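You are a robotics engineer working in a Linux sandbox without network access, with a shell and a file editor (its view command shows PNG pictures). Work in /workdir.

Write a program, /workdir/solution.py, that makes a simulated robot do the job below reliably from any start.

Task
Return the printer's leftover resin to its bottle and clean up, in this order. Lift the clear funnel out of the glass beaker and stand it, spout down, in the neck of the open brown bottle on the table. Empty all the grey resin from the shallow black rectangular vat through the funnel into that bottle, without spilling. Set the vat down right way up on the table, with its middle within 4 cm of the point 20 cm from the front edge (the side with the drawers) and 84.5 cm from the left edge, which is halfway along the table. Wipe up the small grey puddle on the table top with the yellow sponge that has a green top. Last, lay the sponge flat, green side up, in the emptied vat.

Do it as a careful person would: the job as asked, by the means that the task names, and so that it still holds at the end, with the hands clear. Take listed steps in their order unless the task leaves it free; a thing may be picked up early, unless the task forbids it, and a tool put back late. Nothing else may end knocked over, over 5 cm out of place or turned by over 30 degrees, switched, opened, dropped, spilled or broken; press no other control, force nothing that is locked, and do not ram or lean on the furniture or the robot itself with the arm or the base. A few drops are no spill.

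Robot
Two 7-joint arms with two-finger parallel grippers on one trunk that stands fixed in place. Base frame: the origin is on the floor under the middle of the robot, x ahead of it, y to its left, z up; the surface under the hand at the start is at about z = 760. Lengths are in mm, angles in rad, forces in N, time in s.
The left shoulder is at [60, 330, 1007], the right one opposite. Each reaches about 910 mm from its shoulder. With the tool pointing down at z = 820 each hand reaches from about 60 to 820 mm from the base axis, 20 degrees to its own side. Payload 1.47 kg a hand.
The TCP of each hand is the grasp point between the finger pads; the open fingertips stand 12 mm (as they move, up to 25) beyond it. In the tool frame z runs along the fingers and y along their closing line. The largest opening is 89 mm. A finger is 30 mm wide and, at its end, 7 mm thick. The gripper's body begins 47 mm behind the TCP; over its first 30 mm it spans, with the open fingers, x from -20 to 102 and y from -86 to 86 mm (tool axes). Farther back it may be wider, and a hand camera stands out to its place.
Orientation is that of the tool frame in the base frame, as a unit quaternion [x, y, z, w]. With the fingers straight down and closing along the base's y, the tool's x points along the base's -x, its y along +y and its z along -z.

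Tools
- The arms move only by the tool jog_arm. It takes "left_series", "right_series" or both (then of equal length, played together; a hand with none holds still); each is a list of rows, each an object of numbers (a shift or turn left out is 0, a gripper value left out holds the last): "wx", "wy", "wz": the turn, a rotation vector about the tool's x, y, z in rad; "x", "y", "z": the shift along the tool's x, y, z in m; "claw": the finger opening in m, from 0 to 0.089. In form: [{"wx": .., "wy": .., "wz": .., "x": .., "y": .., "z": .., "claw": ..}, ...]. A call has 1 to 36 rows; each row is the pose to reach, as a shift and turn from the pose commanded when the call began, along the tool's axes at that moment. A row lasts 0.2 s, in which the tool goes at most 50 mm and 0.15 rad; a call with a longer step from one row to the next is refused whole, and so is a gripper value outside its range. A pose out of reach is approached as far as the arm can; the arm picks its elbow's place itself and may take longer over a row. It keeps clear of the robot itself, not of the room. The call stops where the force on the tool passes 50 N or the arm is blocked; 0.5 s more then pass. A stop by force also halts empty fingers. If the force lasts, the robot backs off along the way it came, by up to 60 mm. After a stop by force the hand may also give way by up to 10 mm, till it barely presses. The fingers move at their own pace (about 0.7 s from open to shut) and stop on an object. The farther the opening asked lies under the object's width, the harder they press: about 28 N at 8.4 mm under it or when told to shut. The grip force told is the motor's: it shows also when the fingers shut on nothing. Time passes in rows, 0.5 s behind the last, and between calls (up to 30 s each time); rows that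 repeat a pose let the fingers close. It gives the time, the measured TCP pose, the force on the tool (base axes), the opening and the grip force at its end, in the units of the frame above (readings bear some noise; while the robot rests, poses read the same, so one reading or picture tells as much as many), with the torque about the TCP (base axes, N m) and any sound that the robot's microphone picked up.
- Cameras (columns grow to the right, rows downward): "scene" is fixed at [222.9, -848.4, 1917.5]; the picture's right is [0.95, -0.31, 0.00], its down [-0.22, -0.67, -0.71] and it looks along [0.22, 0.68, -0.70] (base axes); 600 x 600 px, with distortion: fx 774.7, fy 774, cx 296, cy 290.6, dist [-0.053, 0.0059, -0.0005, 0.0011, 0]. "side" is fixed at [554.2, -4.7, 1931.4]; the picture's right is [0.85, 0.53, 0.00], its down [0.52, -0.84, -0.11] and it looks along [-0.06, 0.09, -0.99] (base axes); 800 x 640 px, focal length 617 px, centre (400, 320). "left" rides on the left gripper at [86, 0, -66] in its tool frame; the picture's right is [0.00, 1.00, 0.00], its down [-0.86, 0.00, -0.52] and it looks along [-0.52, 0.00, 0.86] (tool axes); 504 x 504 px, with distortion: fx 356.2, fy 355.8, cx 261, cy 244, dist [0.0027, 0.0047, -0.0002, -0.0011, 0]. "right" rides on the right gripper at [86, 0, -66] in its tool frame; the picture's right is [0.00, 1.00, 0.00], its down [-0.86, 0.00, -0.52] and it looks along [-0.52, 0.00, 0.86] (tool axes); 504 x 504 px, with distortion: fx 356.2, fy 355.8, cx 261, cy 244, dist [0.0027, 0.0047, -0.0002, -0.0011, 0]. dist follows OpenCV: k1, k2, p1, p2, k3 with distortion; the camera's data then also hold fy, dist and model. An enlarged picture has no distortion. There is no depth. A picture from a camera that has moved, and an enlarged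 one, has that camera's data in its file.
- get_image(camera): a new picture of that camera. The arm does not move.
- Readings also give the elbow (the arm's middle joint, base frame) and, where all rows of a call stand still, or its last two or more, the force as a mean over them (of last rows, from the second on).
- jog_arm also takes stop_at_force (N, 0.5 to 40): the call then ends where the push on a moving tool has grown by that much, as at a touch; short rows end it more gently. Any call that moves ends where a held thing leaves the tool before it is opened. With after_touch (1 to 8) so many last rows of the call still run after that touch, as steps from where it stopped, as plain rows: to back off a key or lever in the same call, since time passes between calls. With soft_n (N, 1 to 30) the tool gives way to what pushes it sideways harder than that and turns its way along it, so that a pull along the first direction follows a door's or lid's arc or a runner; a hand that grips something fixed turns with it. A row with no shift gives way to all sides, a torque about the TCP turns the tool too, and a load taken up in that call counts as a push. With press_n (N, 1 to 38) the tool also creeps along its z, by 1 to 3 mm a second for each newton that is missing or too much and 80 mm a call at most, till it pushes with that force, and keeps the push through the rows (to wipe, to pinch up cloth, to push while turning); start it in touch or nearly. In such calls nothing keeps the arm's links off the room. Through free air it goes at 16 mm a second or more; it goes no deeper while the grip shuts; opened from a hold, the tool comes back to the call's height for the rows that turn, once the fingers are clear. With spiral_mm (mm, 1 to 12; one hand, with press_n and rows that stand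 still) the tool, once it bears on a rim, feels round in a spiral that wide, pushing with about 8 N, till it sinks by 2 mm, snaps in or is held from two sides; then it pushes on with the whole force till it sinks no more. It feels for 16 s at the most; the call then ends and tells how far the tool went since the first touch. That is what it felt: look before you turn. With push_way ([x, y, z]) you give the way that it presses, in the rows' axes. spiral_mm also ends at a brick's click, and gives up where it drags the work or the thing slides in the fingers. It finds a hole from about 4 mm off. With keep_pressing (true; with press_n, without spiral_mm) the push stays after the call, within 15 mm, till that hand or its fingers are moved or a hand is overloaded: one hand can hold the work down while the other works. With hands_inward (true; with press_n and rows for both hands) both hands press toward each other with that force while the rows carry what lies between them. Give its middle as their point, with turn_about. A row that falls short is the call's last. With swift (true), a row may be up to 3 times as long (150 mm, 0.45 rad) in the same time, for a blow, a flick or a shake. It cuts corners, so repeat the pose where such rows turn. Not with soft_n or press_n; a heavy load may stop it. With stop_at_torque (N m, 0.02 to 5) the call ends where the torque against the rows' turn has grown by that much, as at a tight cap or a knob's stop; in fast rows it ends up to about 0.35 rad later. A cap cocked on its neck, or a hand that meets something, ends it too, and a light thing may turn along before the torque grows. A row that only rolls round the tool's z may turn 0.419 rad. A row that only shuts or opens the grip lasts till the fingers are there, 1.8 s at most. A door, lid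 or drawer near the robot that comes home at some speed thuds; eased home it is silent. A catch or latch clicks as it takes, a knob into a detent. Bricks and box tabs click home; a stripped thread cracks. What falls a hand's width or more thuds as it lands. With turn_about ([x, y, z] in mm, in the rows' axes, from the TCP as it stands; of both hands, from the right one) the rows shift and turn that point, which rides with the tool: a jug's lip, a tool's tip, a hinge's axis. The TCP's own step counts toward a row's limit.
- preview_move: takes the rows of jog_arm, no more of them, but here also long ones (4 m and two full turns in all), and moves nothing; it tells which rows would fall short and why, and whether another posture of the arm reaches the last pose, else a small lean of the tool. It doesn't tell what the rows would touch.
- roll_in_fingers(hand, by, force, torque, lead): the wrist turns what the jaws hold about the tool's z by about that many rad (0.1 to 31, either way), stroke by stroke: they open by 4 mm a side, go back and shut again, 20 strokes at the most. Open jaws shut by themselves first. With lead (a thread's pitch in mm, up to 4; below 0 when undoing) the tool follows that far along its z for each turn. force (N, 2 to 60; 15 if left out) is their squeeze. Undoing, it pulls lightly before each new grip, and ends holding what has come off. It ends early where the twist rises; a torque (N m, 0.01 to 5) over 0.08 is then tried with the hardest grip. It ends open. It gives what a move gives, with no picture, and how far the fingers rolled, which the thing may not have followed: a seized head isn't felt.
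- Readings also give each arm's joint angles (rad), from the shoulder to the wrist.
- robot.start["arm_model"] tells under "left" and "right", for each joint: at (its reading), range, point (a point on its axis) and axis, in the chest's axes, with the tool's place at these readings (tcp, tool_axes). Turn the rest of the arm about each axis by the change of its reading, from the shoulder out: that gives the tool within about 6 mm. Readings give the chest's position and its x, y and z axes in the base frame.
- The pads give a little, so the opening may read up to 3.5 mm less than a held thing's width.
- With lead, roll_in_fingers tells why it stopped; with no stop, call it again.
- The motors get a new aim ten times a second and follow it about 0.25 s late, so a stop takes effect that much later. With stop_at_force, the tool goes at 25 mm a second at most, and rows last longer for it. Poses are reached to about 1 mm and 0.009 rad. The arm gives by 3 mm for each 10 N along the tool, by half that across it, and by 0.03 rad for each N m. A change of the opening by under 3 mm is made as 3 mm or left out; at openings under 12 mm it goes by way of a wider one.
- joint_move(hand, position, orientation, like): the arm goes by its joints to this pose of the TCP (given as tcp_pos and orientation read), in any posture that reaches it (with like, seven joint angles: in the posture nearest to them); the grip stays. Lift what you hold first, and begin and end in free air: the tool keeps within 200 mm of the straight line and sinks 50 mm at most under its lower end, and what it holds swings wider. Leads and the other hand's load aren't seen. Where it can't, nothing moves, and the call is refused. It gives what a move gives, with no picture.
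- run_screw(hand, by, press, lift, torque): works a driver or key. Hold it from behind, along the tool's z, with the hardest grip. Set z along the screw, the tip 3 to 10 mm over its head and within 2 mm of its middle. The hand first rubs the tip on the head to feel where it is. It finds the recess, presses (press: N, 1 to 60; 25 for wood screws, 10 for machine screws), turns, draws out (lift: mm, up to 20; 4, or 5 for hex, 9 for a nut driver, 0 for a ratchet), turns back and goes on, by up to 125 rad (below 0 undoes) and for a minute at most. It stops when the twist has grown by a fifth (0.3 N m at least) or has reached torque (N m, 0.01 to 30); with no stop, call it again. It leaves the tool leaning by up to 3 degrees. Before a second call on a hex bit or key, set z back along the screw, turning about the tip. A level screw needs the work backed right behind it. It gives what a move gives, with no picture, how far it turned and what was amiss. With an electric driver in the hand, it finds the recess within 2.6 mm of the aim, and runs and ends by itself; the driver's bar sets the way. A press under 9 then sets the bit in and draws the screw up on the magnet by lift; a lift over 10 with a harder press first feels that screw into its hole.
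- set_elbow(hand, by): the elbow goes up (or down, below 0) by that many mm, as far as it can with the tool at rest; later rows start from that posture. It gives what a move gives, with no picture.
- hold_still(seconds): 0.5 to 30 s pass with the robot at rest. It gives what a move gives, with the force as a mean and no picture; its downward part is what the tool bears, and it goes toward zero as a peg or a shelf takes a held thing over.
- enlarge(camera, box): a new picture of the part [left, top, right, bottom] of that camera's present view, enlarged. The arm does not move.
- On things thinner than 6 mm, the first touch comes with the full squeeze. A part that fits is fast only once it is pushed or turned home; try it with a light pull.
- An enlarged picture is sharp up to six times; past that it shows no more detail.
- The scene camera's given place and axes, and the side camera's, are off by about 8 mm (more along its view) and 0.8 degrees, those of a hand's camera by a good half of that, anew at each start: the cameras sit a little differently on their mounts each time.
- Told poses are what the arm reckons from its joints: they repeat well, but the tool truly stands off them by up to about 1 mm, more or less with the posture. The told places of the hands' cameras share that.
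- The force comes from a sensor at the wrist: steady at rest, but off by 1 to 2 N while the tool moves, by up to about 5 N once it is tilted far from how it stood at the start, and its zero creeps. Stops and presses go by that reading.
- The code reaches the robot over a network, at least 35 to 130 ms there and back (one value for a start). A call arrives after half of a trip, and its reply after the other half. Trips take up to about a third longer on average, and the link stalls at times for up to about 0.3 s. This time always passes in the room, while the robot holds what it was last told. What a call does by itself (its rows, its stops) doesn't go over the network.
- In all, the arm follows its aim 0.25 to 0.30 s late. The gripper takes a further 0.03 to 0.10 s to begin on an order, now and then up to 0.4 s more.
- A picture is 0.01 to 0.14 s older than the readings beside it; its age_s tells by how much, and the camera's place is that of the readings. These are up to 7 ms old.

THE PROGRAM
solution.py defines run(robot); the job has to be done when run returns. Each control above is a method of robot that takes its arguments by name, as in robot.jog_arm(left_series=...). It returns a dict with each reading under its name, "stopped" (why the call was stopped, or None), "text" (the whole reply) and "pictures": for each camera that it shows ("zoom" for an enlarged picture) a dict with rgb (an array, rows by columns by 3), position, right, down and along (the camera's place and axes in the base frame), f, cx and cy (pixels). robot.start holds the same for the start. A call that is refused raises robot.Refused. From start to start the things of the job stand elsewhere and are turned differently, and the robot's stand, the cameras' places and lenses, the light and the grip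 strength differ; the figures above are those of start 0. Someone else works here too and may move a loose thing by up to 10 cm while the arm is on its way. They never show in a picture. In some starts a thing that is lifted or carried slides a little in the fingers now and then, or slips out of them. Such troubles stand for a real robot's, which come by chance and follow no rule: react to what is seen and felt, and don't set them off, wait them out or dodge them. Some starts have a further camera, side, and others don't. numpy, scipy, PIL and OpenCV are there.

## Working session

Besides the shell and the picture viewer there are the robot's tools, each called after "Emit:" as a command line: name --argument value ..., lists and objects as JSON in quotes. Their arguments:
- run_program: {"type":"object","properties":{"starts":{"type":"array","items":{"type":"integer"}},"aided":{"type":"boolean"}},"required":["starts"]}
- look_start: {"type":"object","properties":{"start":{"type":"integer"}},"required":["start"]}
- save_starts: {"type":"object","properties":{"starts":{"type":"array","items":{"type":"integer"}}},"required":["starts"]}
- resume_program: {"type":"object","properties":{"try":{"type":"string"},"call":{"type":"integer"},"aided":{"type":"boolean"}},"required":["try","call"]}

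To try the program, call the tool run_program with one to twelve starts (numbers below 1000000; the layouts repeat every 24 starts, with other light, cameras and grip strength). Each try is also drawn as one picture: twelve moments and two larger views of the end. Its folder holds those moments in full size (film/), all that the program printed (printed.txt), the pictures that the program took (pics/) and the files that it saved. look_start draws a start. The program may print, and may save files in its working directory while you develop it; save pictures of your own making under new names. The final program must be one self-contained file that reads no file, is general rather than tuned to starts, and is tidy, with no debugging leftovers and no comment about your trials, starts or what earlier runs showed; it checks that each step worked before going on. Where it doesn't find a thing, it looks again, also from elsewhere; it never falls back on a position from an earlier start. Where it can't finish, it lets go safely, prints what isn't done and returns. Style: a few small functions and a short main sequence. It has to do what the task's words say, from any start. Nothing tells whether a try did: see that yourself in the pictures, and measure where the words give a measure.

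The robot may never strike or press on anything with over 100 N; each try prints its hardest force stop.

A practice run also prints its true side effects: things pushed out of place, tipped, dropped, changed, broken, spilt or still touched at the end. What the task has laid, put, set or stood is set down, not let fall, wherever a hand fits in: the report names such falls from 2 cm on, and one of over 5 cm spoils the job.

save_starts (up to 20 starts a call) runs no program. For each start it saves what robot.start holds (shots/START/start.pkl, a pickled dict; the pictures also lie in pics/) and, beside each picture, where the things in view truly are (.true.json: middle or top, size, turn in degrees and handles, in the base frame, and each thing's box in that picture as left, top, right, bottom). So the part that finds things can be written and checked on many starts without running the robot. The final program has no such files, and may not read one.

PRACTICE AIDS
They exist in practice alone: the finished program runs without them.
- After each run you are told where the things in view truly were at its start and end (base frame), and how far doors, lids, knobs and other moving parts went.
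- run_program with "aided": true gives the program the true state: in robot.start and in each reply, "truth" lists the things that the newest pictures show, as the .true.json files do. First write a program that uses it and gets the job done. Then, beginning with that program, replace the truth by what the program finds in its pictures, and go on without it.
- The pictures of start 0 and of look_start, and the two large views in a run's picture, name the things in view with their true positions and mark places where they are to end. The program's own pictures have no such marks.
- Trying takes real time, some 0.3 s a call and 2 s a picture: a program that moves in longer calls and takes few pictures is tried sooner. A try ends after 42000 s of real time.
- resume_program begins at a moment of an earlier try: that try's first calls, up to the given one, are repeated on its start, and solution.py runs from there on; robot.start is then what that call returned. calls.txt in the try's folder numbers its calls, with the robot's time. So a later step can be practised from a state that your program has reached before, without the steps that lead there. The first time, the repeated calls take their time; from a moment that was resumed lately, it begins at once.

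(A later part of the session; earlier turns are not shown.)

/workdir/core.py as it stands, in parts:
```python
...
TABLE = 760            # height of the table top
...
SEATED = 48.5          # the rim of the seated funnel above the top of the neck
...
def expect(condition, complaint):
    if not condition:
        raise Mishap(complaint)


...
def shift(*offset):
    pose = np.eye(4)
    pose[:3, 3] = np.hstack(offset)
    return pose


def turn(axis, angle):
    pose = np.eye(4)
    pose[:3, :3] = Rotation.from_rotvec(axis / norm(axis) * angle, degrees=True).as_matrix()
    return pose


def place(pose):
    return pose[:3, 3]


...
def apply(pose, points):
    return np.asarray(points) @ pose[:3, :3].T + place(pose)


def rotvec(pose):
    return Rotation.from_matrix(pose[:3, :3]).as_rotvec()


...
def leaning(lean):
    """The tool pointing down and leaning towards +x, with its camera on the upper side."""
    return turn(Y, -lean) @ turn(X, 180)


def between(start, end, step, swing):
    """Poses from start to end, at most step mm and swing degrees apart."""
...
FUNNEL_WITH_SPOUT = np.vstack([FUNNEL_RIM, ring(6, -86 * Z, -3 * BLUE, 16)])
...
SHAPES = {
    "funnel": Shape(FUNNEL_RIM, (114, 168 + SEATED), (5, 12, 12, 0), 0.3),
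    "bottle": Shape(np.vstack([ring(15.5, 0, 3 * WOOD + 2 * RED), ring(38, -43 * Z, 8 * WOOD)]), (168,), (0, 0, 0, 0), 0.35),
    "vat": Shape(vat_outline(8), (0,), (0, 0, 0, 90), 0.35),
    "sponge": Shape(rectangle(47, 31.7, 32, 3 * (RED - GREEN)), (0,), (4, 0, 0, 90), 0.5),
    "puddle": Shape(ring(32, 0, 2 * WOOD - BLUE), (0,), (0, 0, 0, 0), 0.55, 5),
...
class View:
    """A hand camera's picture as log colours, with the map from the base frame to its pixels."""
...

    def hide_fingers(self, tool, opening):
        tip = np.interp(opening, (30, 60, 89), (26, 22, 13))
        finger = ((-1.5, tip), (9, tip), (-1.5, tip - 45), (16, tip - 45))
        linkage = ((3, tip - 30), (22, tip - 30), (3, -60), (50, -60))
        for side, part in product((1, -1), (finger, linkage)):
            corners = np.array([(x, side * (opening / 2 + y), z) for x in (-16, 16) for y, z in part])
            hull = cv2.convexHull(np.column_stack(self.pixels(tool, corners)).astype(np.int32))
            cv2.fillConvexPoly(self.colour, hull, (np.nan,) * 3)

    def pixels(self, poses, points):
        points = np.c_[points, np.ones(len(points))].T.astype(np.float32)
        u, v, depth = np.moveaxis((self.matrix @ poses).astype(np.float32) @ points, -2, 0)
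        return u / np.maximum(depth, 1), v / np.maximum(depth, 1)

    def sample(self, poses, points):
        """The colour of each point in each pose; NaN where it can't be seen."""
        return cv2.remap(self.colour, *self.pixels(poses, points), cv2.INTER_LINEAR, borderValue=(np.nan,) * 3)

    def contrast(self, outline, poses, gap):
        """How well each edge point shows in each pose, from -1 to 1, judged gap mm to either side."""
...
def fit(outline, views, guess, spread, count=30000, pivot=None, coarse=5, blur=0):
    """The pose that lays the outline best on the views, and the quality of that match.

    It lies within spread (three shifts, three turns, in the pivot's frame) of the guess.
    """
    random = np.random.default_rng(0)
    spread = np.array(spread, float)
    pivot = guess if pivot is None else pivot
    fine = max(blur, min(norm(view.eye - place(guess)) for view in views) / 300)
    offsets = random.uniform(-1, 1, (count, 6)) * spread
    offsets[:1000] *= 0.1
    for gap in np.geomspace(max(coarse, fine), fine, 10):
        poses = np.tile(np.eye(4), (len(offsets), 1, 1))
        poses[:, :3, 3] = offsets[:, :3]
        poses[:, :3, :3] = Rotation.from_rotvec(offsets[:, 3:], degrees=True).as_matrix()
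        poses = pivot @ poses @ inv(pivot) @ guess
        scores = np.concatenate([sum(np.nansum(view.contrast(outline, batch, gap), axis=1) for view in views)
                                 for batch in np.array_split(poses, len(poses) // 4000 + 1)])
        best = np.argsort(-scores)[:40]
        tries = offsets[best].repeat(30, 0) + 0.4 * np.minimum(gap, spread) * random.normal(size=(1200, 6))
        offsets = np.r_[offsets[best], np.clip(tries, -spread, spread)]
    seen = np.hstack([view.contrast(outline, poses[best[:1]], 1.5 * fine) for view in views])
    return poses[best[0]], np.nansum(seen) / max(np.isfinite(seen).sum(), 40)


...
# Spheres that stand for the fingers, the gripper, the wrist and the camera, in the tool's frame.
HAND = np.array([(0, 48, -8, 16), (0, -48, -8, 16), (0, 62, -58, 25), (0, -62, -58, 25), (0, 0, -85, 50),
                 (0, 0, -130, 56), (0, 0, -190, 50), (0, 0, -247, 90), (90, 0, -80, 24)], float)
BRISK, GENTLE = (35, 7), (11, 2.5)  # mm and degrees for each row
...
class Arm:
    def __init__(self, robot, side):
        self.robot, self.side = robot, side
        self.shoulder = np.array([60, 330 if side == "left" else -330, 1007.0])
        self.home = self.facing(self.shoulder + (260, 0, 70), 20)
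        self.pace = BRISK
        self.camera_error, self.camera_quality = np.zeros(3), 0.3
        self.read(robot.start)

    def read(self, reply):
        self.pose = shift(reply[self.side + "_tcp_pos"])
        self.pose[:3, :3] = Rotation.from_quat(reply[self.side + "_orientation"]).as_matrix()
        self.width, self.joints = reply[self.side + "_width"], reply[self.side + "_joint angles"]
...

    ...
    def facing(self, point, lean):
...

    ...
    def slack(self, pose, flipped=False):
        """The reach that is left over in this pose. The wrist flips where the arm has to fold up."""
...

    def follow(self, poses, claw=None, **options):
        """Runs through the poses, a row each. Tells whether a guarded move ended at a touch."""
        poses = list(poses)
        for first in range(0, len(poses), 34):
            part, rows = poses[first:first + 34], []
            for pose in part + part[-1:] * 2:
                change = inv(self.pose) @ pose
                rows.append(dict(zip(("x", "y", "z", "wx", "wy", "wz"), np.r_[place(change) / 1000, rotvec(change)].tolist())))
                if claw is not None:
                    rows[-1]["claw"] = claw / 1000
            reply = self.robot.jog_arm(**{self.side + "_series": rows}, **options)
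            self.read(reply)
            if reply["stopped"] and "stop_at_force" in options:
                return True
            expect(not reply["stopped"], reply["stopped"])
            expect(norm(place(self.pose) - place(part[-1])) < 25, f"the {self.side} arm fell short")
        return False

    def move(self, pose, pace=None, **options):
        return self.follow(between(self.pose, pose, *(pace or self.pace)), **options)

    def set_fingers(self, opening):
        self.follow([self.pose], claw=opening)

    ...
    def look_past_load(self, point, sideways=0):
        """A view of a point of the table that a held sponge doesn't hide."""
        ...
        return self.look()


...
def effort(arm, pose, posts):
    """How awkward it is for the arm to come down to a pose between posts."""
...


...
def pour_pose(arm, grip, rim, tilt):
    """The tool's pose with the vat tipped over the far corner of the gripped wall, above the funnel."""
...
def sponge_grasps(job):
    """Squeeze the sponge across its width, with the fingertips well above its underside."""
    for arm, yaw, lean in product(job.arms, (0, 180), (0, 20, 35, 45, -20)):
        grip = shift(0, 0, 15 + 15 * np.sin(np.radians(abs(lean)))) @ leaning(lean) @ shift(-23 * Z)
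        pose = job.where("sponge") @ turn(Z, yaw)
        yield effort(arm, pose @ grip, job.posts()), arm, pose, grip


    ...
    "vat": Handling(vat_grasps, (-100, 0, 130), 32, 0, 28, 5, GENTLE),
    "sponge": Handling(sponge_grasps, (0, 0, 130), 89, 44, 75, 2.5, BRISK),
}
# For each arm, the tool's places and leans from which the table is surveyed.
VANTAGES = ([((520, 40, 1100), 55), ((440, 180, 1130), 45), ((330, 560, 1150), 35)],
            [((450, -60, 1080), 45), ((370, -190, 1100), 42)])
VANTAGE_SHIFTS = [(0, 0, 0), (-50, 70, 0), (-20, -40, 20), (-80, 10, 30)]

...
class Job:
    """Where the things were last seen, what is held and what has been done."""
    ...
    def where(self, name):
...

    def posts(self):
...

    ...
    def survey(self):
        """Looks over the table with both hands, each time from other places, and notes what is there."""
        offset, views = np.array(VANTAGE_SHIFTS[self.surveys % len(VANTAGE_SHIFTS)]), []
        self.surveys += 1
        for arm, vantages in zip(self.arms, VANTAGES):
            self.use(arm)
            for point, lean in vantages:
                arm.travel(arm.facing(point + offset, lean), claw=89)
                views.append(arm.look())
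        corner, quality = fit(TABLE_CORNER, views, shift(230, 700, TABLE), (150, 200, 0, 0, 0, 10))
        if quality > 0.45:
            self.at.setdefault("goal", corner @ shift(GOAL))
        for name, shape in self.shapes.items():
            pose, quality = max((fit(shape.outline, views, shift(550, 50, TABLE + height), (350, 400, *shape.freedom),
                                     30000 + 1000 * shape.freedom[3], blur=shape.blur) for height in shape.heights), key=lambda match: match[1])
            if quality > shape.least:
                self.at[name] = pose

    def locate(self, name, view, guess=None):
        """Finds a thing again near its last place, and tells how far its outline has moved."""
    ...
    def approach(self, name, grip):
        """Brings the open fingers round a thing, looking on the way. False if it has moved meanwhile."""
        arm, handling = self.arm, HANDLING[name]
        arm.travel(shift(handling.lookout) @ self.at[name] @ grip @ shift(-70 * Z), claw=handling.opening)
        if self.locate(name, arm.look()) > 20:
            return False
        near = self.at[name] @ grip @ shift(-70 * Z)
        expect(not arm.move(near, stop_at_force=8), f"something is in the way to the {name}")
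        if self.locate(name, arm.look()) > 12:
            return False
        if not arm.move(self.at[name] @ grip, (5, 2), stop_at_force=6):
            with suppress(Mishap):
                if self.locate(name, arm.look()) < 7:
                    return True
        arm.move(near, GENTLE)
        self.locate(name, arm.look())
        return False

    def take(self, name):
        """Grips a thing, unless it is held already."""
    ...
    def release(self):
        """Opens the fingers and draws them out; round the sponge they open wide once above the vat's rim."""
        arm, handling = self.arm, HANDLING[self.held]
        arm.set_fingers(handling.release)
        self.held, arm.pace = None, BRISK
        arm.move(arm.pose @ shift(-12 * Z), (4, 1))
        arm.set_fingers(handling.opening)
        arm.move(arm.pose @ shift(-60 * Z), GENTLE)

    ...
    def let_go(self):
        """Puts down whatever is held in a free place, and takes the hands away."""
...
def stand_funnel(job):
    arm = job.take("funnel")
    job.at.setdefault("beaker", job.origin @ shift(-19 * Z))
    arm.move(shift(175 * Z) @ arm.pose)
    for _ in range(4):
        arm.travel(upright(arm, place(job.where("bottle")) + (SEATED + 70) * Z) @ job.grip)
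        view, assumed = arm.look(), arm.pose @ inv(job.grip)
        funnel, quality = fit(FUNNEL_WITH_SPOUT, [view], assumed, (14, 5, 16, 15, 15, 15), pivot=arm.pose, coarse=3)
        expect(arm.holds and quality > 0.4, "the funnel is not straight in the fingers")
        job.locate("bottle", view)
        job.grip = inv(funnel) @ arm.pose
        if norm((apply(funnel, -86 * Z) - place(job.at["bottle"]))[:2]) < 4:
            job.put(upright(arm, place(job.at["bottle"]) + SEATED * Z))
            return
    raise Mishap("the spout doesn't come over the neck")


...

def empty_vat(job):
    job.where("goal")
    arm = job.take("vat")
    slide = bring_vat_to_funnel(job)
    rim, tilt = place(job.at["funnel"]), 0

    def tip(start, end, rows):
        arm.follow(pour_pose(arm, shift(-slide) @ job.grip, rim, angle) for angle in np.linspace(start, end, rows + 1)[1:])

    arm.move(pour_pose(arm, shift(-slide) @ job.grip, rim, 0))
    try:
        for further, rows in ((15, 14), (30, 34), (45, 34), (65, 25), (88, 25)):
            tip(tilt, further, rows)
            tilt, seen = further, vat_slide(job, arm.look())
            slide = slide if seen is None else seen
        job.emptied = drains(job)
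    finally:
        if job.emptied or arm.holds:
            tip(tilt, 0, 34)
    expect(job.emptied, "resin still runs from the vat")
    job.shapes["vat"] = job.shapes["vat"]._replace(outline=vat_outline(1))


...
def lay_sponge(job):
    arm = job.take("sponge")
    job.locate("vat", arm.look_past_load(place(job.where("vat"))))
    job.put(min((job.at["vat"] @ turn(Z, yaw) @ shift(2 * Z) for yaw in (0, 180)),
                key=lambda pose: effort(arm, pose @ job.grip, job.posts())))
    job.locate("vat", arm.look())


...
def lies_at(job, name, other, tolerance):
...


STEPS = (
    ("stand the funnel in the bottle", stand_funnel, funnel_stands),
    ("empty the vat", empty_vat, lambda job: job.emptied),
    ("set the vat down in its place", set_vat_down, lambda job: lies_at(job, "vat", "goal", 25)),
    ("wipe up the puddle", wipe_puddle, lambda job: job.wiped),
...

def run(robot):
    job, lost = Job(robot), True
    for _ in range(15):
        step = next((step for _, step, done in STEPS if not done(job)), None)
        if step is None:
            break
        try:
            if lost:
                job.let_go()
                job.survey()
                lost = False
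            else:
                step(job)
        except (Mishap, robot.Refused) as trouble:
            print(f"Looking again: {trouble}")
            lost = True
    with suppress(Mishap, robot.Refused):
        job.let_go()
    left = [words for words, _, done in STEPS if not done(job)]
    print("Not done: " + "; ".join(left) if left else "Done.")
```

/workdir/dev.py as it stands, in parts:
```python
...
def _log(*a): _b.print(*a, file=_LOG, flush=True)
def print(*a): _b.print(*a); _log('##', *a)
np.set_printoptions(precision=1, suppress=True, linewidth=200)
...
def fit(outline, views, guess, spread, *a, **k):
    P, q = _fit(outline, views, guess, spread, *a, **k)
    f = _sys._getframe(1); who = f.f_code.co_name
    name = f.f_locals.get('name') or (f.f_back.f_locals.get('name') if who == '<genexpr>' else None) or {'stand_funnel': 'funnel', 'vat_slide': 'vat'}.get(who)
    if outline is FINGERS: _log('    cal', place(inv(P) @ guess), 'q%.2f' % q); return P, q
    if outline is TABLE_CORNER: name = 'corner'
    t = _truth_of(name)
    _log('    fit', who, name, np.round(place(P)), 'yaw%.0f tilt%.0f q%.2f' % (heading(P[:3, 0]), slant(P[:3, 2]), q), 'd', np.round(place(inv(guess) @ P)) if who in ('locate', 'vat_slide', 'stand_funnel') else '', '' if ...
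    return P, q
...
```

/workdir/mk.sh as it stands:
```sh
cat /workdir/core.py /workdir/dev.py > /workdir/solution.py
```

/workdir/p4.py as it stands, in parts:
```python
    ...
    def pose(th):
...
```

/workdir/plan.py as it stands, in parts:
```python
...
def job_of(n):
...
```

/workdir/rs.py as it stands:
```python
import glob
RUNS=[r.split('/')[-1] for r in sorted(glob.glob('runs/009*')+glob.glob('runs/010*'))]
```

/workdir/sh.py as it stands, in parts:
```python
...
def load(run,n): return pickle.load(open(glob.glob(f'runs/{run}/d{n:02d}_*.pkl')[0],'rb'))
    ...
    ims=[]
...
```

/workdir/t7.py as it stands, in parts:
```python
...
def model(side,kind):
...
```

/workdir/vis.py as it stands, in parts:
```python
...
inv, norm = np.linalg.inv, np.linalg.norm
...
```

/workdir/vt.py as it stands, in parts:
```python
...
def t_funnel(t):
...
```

Emit:
resume_program --try "013_start6" --call 60

```text
start 6: the program ran to its end; ended at 203 s after 2 calls; force stops 0; side effects: vat is still touched; sponge was laid on the spill, not wiped over it; picture: runs/014_start6/film.png
truly, at the start (base frame, mm): funnel middle [490.0, 296.0, 831.0], turned -90.0 degrees; resin bottle top [644.0, 199.0, 764.0], turned -5.0 degrees; resin vat middle [532.0, -140.0, 773.0], turned 20.0 degrees; grey resin bottle middle [644.0, 199.0, 844.0], turned -5.0 degrees; table top top [633.0, -86.0, 760.0], turned -90.0 degrees; sponge middle [330.0, 272.0, 776.0]; vat top [532.0, -140.0, 764.0], turned 20.0 degrees
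truly, at the end (base frame, mm): funnel middle [643.0, 195.0, 933.0], turned -100.0 degrees; resin bottle top [644.0, 199.0, 764.0], turned -5.0 degrees; resin vat middle [549.0, 184.0, 1018.0], turned 42.0 degrees; grey resin bottle middle [644.0, 199.0, 844.0], turned -5.0 degrees; table top top [633.0, -86.0, 760.0], turned -90.0 degrees; sponge middle [330.0, 272.0, 776.0]; vat top [549.0, 184.0, 1009.0], turned 42.0 degrees; resin bottle cap middle [679.0, 61.0, 771.0], turned -90.0 degrees; plastic scraper middle [612.0, 46.0, 765.0], turned -117.0 degrees; lab beaker middle [489.0, 302.0, 807.0], turned -91.0 degrees; plate thumb screw middle [741.0, 139.0, 768.0], turned -90.0 degrees; right vat clamp middle [904.0, 264.0, 917.0], turned to 0.0 degrees (shut 0.0, open 90.0); build plate middle [719.0, 376.0, 804.0], turned -75.0 degrees; printer power switch middle [825.0, 271.0, 783.0], slid to -0.0 (shut 0.0, open 9.0); printer hood middle [938.0, 95.0, 891.0], turned -67.0 degrees; printer print button middle [812.0, 315.0, 782.0], slid to -0.0 (shut 0.0, open 2.0)
truly, parts that move: left table drawer slides from 0 (shut) to 330 (open) mm: 0 at the start, 0 to 0 on the way, 0 at the end; spray trigger turns from 0 (shut) to 26 (open) degrees: -0 at the start, -0 to -0 on the way, -0 at the end; lamp swing arm turns from 0 (shut) to 80 (open) degrees: 80 at the start, 80 to 80 on the way, 80 at the end; middle table drawer slides from 0 (shut) to 330 (open) mm: 0 at the start, 0 to 0 on the way, 0 at the end; right vat clamp turns from 0 (shut) to 90 (open) degrees: 0 at the start, 0 to 0 on the way, 0 at the end; printer power switch slides from 0 (shut) to 9 (open) mm: -0 at the start, -0 to -0 on the way, -0 at the end; printer print button slides from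 0 (shut) to 2 (open) mm: -0 at the start, -0 to -0 on the way, -0 at the end
[ 571.   135.5 1042.4] 39.94026322966849
{'stopped': None, 'text': 'right hand would fall short: row 1, 2, 3, 4, 5, 6, 7, 8, 9, 10 (row 1: the arm is stretched; short by 3.0 mm and 0.0 rad; another posture of the arm reaches the last pose)', 'right hand would fall short': 'row 1, 2, 3, 4, 5, 6, 7, 8, 9, 10 (row 1: the arm is stretched; short by 3.0 mm and 0.0 rad; another posture of the arm reaches the last pose)'}
{'stopped': None, 'text': 'every row is in reach', 'every row is in reach': ''}
```

```bash
cd /workdir && cat > dv.py <<'E'
from core import *
from sh import load
import glob,pickle
np.set_printoptions(precision=1, suppress=True, linewidth=200)
from vt import t_funnel,t_bottle,t_vat,t_sponge
def view(d):
    v=View(d['pic'],d['pose'][:3,:3]@d['cal']); v.hide_fingers(d['pose'],d['width']); return v
def draw(view, model, pose, z=2, col=(0,255,255), im=None):
    if im is None:
        im = np.nan_to_num(np.exp(view.colour) - 10, nan=0); im = (255 * (np.clip(im,0,255) / 255) ** .7).astype(np.uint8)[..., ::-1]
        im = cv2.resize(im, None, fx=z, fy=z, interpolation=cv2.INTER_CUBIC)
    c = view.contrast(model, pose[None], 1.0)[0]
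    for u, v, s in zip(*view.pixels(pose, model[:, :3]), c):
        if np.isfinite(s): cv2.circle(im, (int(round(u * z + (z - 1) / 2)), int(round(v * z + (z - 1) / 2))), 2, col if s > .3 else (255, 0, 255), -1)
    return im
def looks(pat='*',runs='01[2-9]*'):
    for f in sorted(glob.glob(f'runs/{runs}/d*_{pat}.pkl')): yield f[5:-4],pickle.load(open(f,'rb'))
E
python - <<'E'
from dv import *
ims=[]
for f,d in looks('stand_funnel'):
    roll=-90 if d['side']=='left' else 90
    grip = shift(-42 * X) @ leaning(31) @ turn(Z, roll) @ shift(-9 * Z)
    A=d['pose']@inv(grip); v=view(d)
    P,q=fit(FUNNEL_WITH_SPOUT,[v],A,(14, 5, 16, 15, 15, 15), pivot=d['pose'], coarse=3)
    P2,q2=fit(FUNNEL_WITH_SPOUT,[v],A,(8, 4, 8, 4, 6, 4), pivot=d['pose'], coarse=2)
    print(f,d['side'],d['cal'],'%.2f'%q,place(inv(A)@P),'%.2f'%q2,place(inv(A)@P2),np.degrees(rotvec(inv(d['pose'])@P2@inv(A)@d['pose'])), 'true',place(inv(A)@t_funnel(d['truth'])))
    if 'start3/d14' in f: ims=[draw(v,FUNNEL_WITH_SPOUT,p)[200:850,100:700] for p in (P,P2)]
cv2.imwrite('v/a.png',np.hstack(ims))
E
```

```text
012_start0/d09_stand_funnel left [1.4 4.  5.4] 0.68 [-0.4 -1.5 -3.3] 0.68 [-0.8 -1.4 -3.1] [ 1.6 -1.6  2.4] true [-1.2  0.4 -2.3]
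012_start0/d10_stand_funnel left [1.4 4.  5.4] 0.67 [-0.6 -1.7 -3.3] 0.67 [-0.4 -1.7 -3.2] [ 1.9  2.1 -3.3] true [-0.3 -0.  -2.5]
012_start1/d09_stand_funnel right [1.1 6.1 2.8] 0.53 [ 1.1 -0.8  0.2] 0.54 [ 1.4 -0.6 -0.1] [-0.8 -1.4  0.6] true [ 0.1 -0.1 -2.6]
012_start1/d10_stand_funnel right [1.1 6.1 2.8] 0.54 [ 1.  -1.1 -0.3] 0.54 [ 1.2 -1.  -0.4] [-1.  -1.9 -0.1] true [ 0.1 -1.  -2.8]
013_start2/d14_stand_funnel left [ 2.2  0.6 -3.8] 0.67 [-0.9 -2.1 -0.8] 0.67 [-0.9 -2.2 -0.7] [ 0.9  0.9 -0.4] true [-1.8  0.3  0.1]
013_start3/d14_stand_funnel right [-2.5  0.3  2.9] 0.30 [  2.3 -18.    4.6] 0.39 [-0.7  0.3 -0.3] [-1.3  0.9  0.4] true [-2.1 -1.1  0.1]
013_start3/d23_stand_funnel left [-1.9 -6.1  0.8] 0.63 [ 1.5 -1.6 -6.1] 0.64 [ 1.9 -1.8 -6.2] [ 0.9  0.2 -3.6] true [ 1.1 -2.3 -5.4]
013_start4/d14_stand_funnel left [ 7.7 -1.6 -6.1] 0.60 [ 1.9 -3.  -5.1] 0.61 [ 1.9 -3.1 -5.1] [ 0.9 -1.8 -0.5] true [ 1.7 -3.4 -5.4]
013_start4/d15_stand_funnel left [ 7.7 -1.6 -6.1] 0.69 [ 2.3 -3.3 -5.9] 0.68 [ 2.3 -3.2 -5.8] [ 1.1 -1.1 -1.7] true [ 2.1 -2.6 -5.7]
013_start5/d09_stand_funnel left [ 3.5 -3.5 -3.4] 0.71 [ 0.4 -1.9 -3.9] 0.71 [ 0.2 -1.9 -3.8] [ 0.6 -1.6  1.3] true [ 0.3 -1.2 -0.9]
013_start6/d14_stand_funnel left [-4.  -0.5  2.4] 0.63 [-1.2 -1.6 -0.2] 0.67 [-1.1 -1.6 -0.5] [ 0.9  1.4 -1.2] true [-2.1 -0.4  0.7]
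013_start8/d14_stand_funnel right [-3.2  0.2  2.3] 0.45 [ 0.5  1.4 -2.5] 0.44 [ 0.7  1.5 -2.7] [-0.9  3.7  0.1] true [-0.9 -3.9 -2.4]
013_start8/d15_stand_funnel right [-3.2  0.2  2.3] 0.50 [ 0.6  1.  -2.4] 0.50 [ 0.3  1.  -2.1] [-1.1  3.2 -0.6] true [ 0.1 -1.6 -1.8]
```

View /workdir/v/a.png

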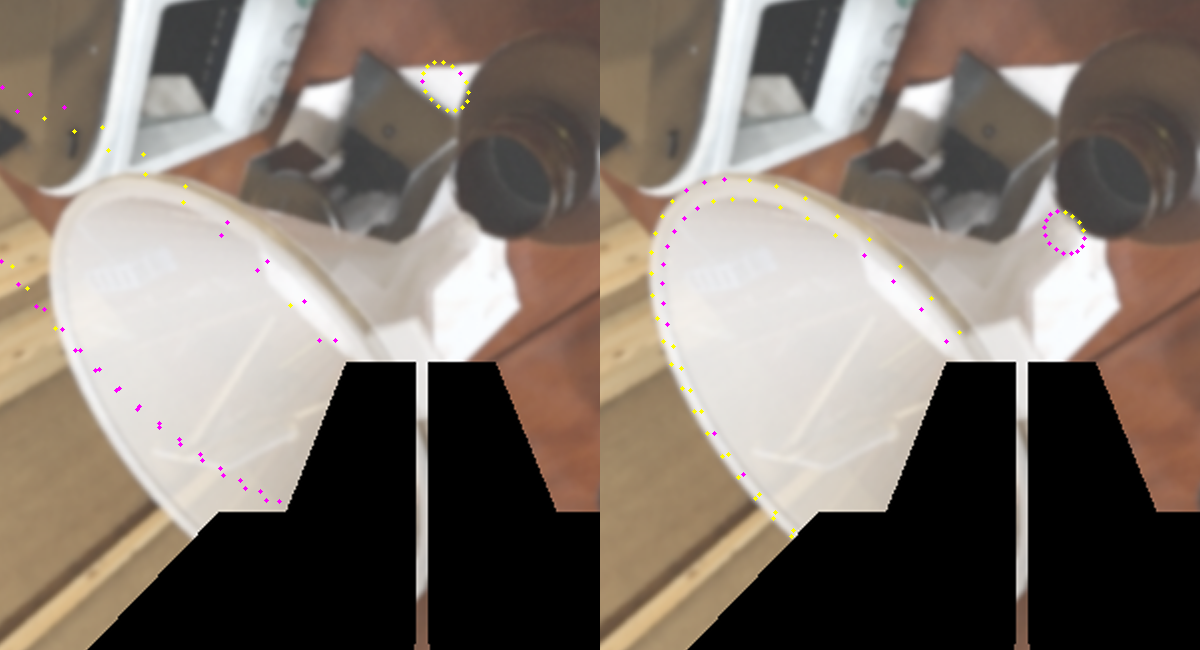

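```bash
cd /workdir && cat > van.py <<'E'
from plan import *
import itertools
def fake(pose):
    R=pose[:3,:3]
    p=dict(rgb=np.full((504,504,3),100,np.uint8),f=356,cx=255,cy=248,position=apply(pose,(86,0,-66)),right=R@Y,down=R@np.array([-.856,0,-.518]),along=R@np.array([-.518,0,.856]))
    v=View(p); v.hide_fingers(pose,89); return v
J=[job_of(n) for n in range(24)]
L,Rr=J[0].arms
def seen(v):
    out=[]
    for j in J:
        at=dict(j.at); at['puddle']=shift(-26,190,0)@at['goal']
        at['seated']=shift(SEATED*Z)@at['bottle']; at['vatg']=at['goal']
        out.append([np.isfinite(v.sample(at[k][None],SHAPES[s].outline[:,:3])[0,:,0]).mean() for k,s in (('funnel',)*2,('bottle',)*2,('seated','funnel'),('vat',)*2,('vatg','vat'),('sponge',)*2,('puddle',)*2)])
    return np.array(out)
np.set_printoptions(precision=2,suppress=True,linewidth=200)
if __name__=='__main__':
  for arm,pt,lean in [(L,(520,40,1100),55),(L,(440,180,1130),45),(L,(330,560,1150),35),(Rr,(450,-60,1080),45),(Rr,(370,-190,1100),42),
     (L,(500,170,1130),48),(L,(480,150,1150),50),(L,(350,250,1140),45),(L,(330,260,1150),40),(L,(300,280,1150),35),(L,(260,290,1150),35),(Rr,(420,-20,1130),55),(Rr,(400,10,1130),52),(Rr,(400,0,1150),50),(Rr,(350,-170,1120),45),(Rr,(330,-170,1130),42)]:
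    P=arm.facing(np.array(pt,float),lean); s=seen(fake(P)); print(arm.side[0],pt,lean,'slack %.0f'%arm.slack(P),(s>.85).sum(0))
E
python van.py
```

```text
l (520, 40, 1100) 55 slack 305 [ 0 10  4  9  0  5  6]
l (440, 180, 1130) 45 slack 346 [15 22 16  7  5 19 20]
l (330, 560, 1150) 35 slack 312 [0 0 0 0 0 0 0]
r (450, -60, 1080) 45 slack 336 [ 7 12  1  4 19 13 21]
r (370, -190, 1100) 42 slack 394 [ 0  0  0 24 24 10 24]
l (500, 170, 1130) 48 slack 320 [12 24 22  1  0 10 14]
l (480, 150, 1150) 50 slack 322 [ 7 24 22  9  0 13 23]
l (350, 250, 1140) 45 slack 385 [24 15  6  0  5 24 21]
l (330, 260, 1150) 40 slack 359 [24  8  0  0  2 24 24]
l (300, 280, 1150) 35 slack 344 [24  1  0  0  0 23 24]
l (260, 290, 1150) 35 slack 347 [24  0  0  0  0 22 24]
r (420, -20, 1130) 55 slack 343 [24 23 21  0  5 17 24]
r (400, 10, 1130) 52 slack 327 [24 22 18  0  0 19 24]
r (400, 0, 1150) 50 slack 310 [24 22 19  0  4 22 24]
r (350, -170, 1120) 45 slack 393 [ 1  1  0 24 24 11 24]
r (330, -170, 1130) 42 slack 377 [ 1  0  0 24 24 13 24]
```

```bash
cd /workdir && python - <<'E'
s=open('core.py').read()
def rep(a,b):
    global s
    assert s.count(a)==1,(s.count(a),a)
    s=s.replace(a,b)
rep("""(168,), (0, 0, 0, 0), 0.35)""","""(168,), (0, 0, 0, 0), 0.28)""")
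rep("""HAND = np.array([(0, 48, -8, 16), (0, -48, -8, 16), (0, 62, -58, 25), (0, -62, -58, 25), (0, 0, -85, 50),
                 (0, 0, -130, 56), (0, 0, -190, 50), (0, 0, -247, 90), (90, 0, -80, 24)], float)""",
"""HAND = np.array([(0, side * y, z, radius) for side in (1, -1) for y, z, radius in ((38, -2, 16), (48, -30, 18), (56, -58, 25))]
                + [(0, 0, -85, 50), (0, 0, -130, 56), (0, 0, -190, 50), (0, 0, -247, 90), (90, 0, -80, 24)], float)""")
rep("""        self.shoulder = np.array([60, 330 if side == "left" else -330, 1007.0])
        self.home = self.facing(self.shoulder + (260, 0, 70), 20)
""","""        outward = Y if side == "left" else -Y
        self.shoulder = 60 * X + 330 * outward + 1007 * Z
        self.home = self.facing(self.shoulder + 210 * X + 190 * outward + 70 * Z, 20)
""")
a=s.index("    def follow("); b=s.index("    def move(")
s=s[:a]+'''    def series(self, poses, **extra):
        """The poses as rows for this arm."""
        changes = [inv(self.pose) @ pose for pose in poses]
        rows = [dict(zip(("x", "y", "z", "wx", "wy", "wz"), np.r_[place(change) / 1000, rotvec(change)].tolist()), **extra)
                for change in changes]
        return {self.side + "_series": rows}

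    def reaches(self, poses):
        return "every row is in reach" in self.robot.preview_move(**self.series(poses))["text"]

    def follow(self, poses, opening=None, **options):
        """Runs through the poses, a row each. Tells whether a guarded move ended at a touch."""
        poses = list(poses)
        poses[:1] = between(self.pose, poses[0], 45, 8)
        fingers = {} if opening is None else {"claw": opening / 1000}
        for first in range(0, len(poses), 34):
            part = poses[first:first + 34]
            reply = self.robot.jog_arm(**self.series(part + part[-1:] * 2, **fingers), **options)
            self.read(reply)
            if reply["stopped"] and "stop_at_force" in options:
                return True
            expect(not reply["stopped"], reply["stopped"])
            expect(norm(place(self.pose) - place(part[-1])) < 25, f"the {self.side} arm fell short")
        return False

'''+s[b:]
s=s.replace("claw=opening)","opening)").replace("claw=89","opening=89").replace("claw=handling.opening","opening=handling.opening")
rep('''    for arm, yaw, lean in product(job.arms, (0, 180), (0, 20, 35, 45, -20)):
        grip = shift(0, 0, 15 + 15 * np.sin(np.radians(abs(lean)))) @ leaning(lean) @ shift(-23 * Z)
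        pose = job.where("sponge") @ turn(Z, yaw)
        yield effort(arm, pose @ grip, job.posts()), arm, pose, grip
''','''    for arm, yaw, lean, along in product(job.arms, (0, 180), (0, 20, 35, 45, -20), (0, -20, 20)):
        grip = shift(along, 0, 15 + 15 * np.sin(np.radians(abs(lean)))) @ leaning(lean) @ shift(-23 * Z)
        pose = job.where("sponge") @ turn(Z, yaw)
        yield effort(arm, pose @ grip, job.posts()) + 2 * abs(along), arm, pose, grip
''')
rep("(0, 0, 130), 89, 44, 75, 2.5, BRISK)","(0, 0, 130), 78, 44, 75, 2.5, BRISK)")
rep("""        arm.set_fingers(handling.opening)
        arm.move(arm.pose @ shift(-60 * Z), GENTLE)""","""        arm.set_fingers(handling.release + 14)
        arm.move(arm.pose @ shift(-60 * Z), GENTLE)""")
rep("""VANTAGES = ([((520, 40, 1100), 55), ((440, 180, 1130), 45), ((330, 560, 1150), 35)],
            [((450, -60, 1080), 45), ((370, -190, 1100), 42)])
VANTAGE_SHIFTS = [(0, 0, 0), (-50, 70, 0), (-20, -40, 20), (-80, 10, 30)]""",
"""VANTAGES = ([((500, 170, 1130), 48), ((330, 260, 1150), 40), ((330, 560, 1150), 35)],
            [((400, 10, 1130), 52), ((350, -170, 1120), 45)])
VANTAGE_SHIFTS = [(0, 0, 0), (-20, 60, 0), (10, -40, 10), (-60, 10, 20)]""")
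rep("""        funnel, quality = fit(FUNNEL_WITH_SPOUT, [view], assumed, (14, 5, 16, 15, 15, 15), pivot=arm.pose, coarse=3)
        expect(arm.holds and quality > 0.4,""","""        funnel, quality = best(fit(FUNNEL_WITH_SPOUT, [view], assumed, spread, pivot=arm.pose, coarse=2)
                               for spread in ((8, 4, 8, 4, 6, 4), (14, 5, 16, 15, 15, 15)))
        expect(arm.holds and quality > 0.33,""")
rep("""            pose, quality = max((fit(shape.outline, views, shift(550, 50, TABLE + height), (350, 400, *shape.freedom),
                                     30000 + 1000 * shape.freedom[3], blur=shape.blur) for height in shape.heights), key=lambda match: match[1])""",
"""            pose, quality = best(fit(shape.outline, views, shift(550, 50, TABLE + height), (350, 400, *shape.freedom),
                                     50000 + 800 * shape.freedom[3], blur=shape.blur) for height in shape.heights)""")
rep("""        best = np.argsort(-scores)[:40]
        tries = offsets[best].repeat(30, 0) + 0.4 * np.minimum(gap, spread) * random.normal(size=(1200, 6))
        offsets = np.r_[offsets[best], np.clip(tries, -spread, spread)]
    seen = np.hstack([view.contrast(outline, poses[best[:1]], 1.5 * fine) for view in views])
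    return poses[best[0]], np.nansum(seen) / max(np.isfinite(seen).sum(), 40)
""","""        top = np.argsort(-scores)[:40]
        tries = offsets[top].repeat(30, 0) + 0.4 * np.minimum(gap, spread) * random.normal(size=(1200, 6))
        offsets = np.r_[offsets[top], np.clip(tries, -spread, spread)]
    seen = np.hstack([view.contrast(outline, poses[top[:1]], 1.5 * fine) for view in views])
    return poses[top[0]], np.nansum(seen) / max(np.isfinite(seen).sum(), 40)


def best(matches):
    return max(matches, key=lambda match: match[1])
""")
rep('''def empty_vat(job):
    job.where("goal")
    arm = job.take("vat")
''','''def empty_vat(job):
    expect("goal" in job.at, "the table's edges have not been found")
    arm = job.take("vat")
''')
rep('''    arm.move(pour_pose(arm, shift(-slide) @ job.grip, rim, 0))
''','''    expect(arm.reaches([pour_pose(arm, job.grip, rim, angle) for angle in range(0, 91, 5)]), "this arm can't pour from here")
    arm.move(pour_pose(arm, shift(-slide) @ job.grip, rim, 0))
''')
rep('''    job.locate("vat", arm.look_past_load(place(job.where("vat"))))
''','''    job.locate("vat", arm.look_past_load(place(job.where("vat"))))
    expect(vat_stands(job), "the vat has left its place")
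''')
rep('''STEPS = (''','''def vat_stands(job):
    return lies_at(job, "vat", "goal", 25)


STEPS = (''')
rep('''lambda job: lies_at(job, "vat", "goal", 25))''','''vat_stands)''')
a=s.index("def run(robot)")
s=s[:a]+'''def steps_left(job):
    return [(words, step) for words, step, done in STEPS if not done(job)]


def run(robot):
    job, lost = Job(robot), True
    for _ in range(22):
        try:
            if lost:
                job.let_go()
                job.survey()
                lost = False
            for _, step in steps_left(job)[:1]:
                step(job)
        except (Mishap, robot.Refused) as trouble:
            print(f"Looking again: {trouble}")
            lost = True
        if not lost and not steps_left(job):
            break
    with suppress(Mishap, robot.Refused):
        job.let_go()
    left = "; ".join(words for words, _ in steps_left(job))
    print(f"Not done: {left}." if left else "Done.")
'''
open('core.py','w').write(s)
d=open('dev.py').read()
d=d.replace("name = f.f_locals.get('name') or (f.f_back.f_locals.get('name') if who == '<genexpr>' else None) or","""
    if who == '<genexpr>':
        f = _sys._getframe(3); who = f.f_code.co_name
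    name = f.f_locals.get('name') or""".lstrip())
d=d.replace("def print(*a): _b.print(*a);","def print(*a): _b.print(str(a[0])[:75]);")
open('dev.py','w').write(d)
E
sh mk.sh; python -c "import solution"; rm -f log.txt; python plan.py | sed 's/|.*| S/S/'; sed -n 14,26p dev.py
```

```text
 0 F l 122 S r c  1 L  0 tw  -2 sl125 gaps [224, 50]
 1 F l 153 S l c 39 L  0 tw  77 sl 87 gaps [128, 57]
 2 F l 122 S l c166 L 45 tw  19 sl407 gaps [103, 16]
 3 F l 122 S l c222 L 45 tw  19 sl454 gaps [117, 8]
 4 F l 122 S r c135 L 45 tw  32 sl145 gaps [138, 23]
 5 F l 122 S l c 31 L 20 tw  21 sl438 gaps [188, 55]
 6 F l 122 S r c 10 L  0 tw  21 sl 64 gaps [196, 45]
 7 F l 122 S l c 22 L  0 tw -45 sl224 gaps [78, 135]
 8 F l 122 S r c 14 L  0 tw  28 sl118 gaps [184, 44]
 9 F l 122 S l c 31 L 20 tw -23 sl456 gaps [231, 49]
10 F l 122 S l c167 L 45 tw  23 sl342 gaps [117, 16]
11 F l 122 S l c 22 L  0 tw -44 sl411 gaps [208, 104]
12 F l 122 S r c 39 L 35 tw   2 sl117 gaps [222, 35]
13 F r 182 S l c 16 L  0 tw  -3 sl357 gaps [329, 29]
14 F l 122 S l c157 L 20 tw -67 sl162 gaps [13, 27]
15 F l 122 S r c  9 L  0 tw  19 sl146 gaps [118, 72]
16 F l 122 S r c  2 L  0 tw   4 sl106 gaps [132, 54]
17 F l 122 S r c213 L-20 tw 140 sl 92 gaps [36, 14]
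18 F l 122 S l c  8 L  0 tw  17 sl465 gaps [170, 40]
19 F l 122 S l c170 L 45 tw  28 sl316 gaps [117, 16]
20 F l 122 S l c171 L 45 tw  31 sl355 gaps [82, 16]
21 F l 122 S l c170 L 45 tw  28 sl423 gaps [102, 16]
22 F l 122 S l c 35 L 20 tw  30 sl515 gaps [207, 61]
23 F l 122 S r c212 L-20 tw 130 sl 45 gaps [62, 8]
    c = np.array(t['centre'])
    if name == 'funnel': return c - 4.5 * turn(Z, t['yaw'])[:3, 0] + 43 * Z
    return c + Z * {'bottle': 84, 'vat': -13.2, 'sponge': -16}[name]
def fit(outline, views, guess, spread, *a, **k):
    P, q = _fit(outline, views, guess, spread, *a, **k)
    f = _sys._getframe(1); who = f.f_code.co_name
    if who == '<genexpr>':
        f = _sys._getframe(3); who = f.f_code.co_name
    name = f.f_locals.get('name') or {'stand_funnel': 'funnel', 'vat_slide': 'vat'}.get(who)
    if outline is FINGERS: _log('    cal', place(inv(P) @ guess), 'q%.2f' % q); return P, q
    if outline is TABLE_CORNER: name = 'corner'
    t = _truth_of(name)
    _log('    fit', who, name, np.round(place(P)), 'yaw%.0f tilt%.0f q%.2f' % (heading(P[:3, 0]), slant(P[:3, 2]), q), 'd', np.round(place(inv(guess) @ P)) if who in ('locate', 'vat_slide', 'stand_funnel') else '', '' if t is None else 'ERR %s' % np.round(place(P) - t))
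```

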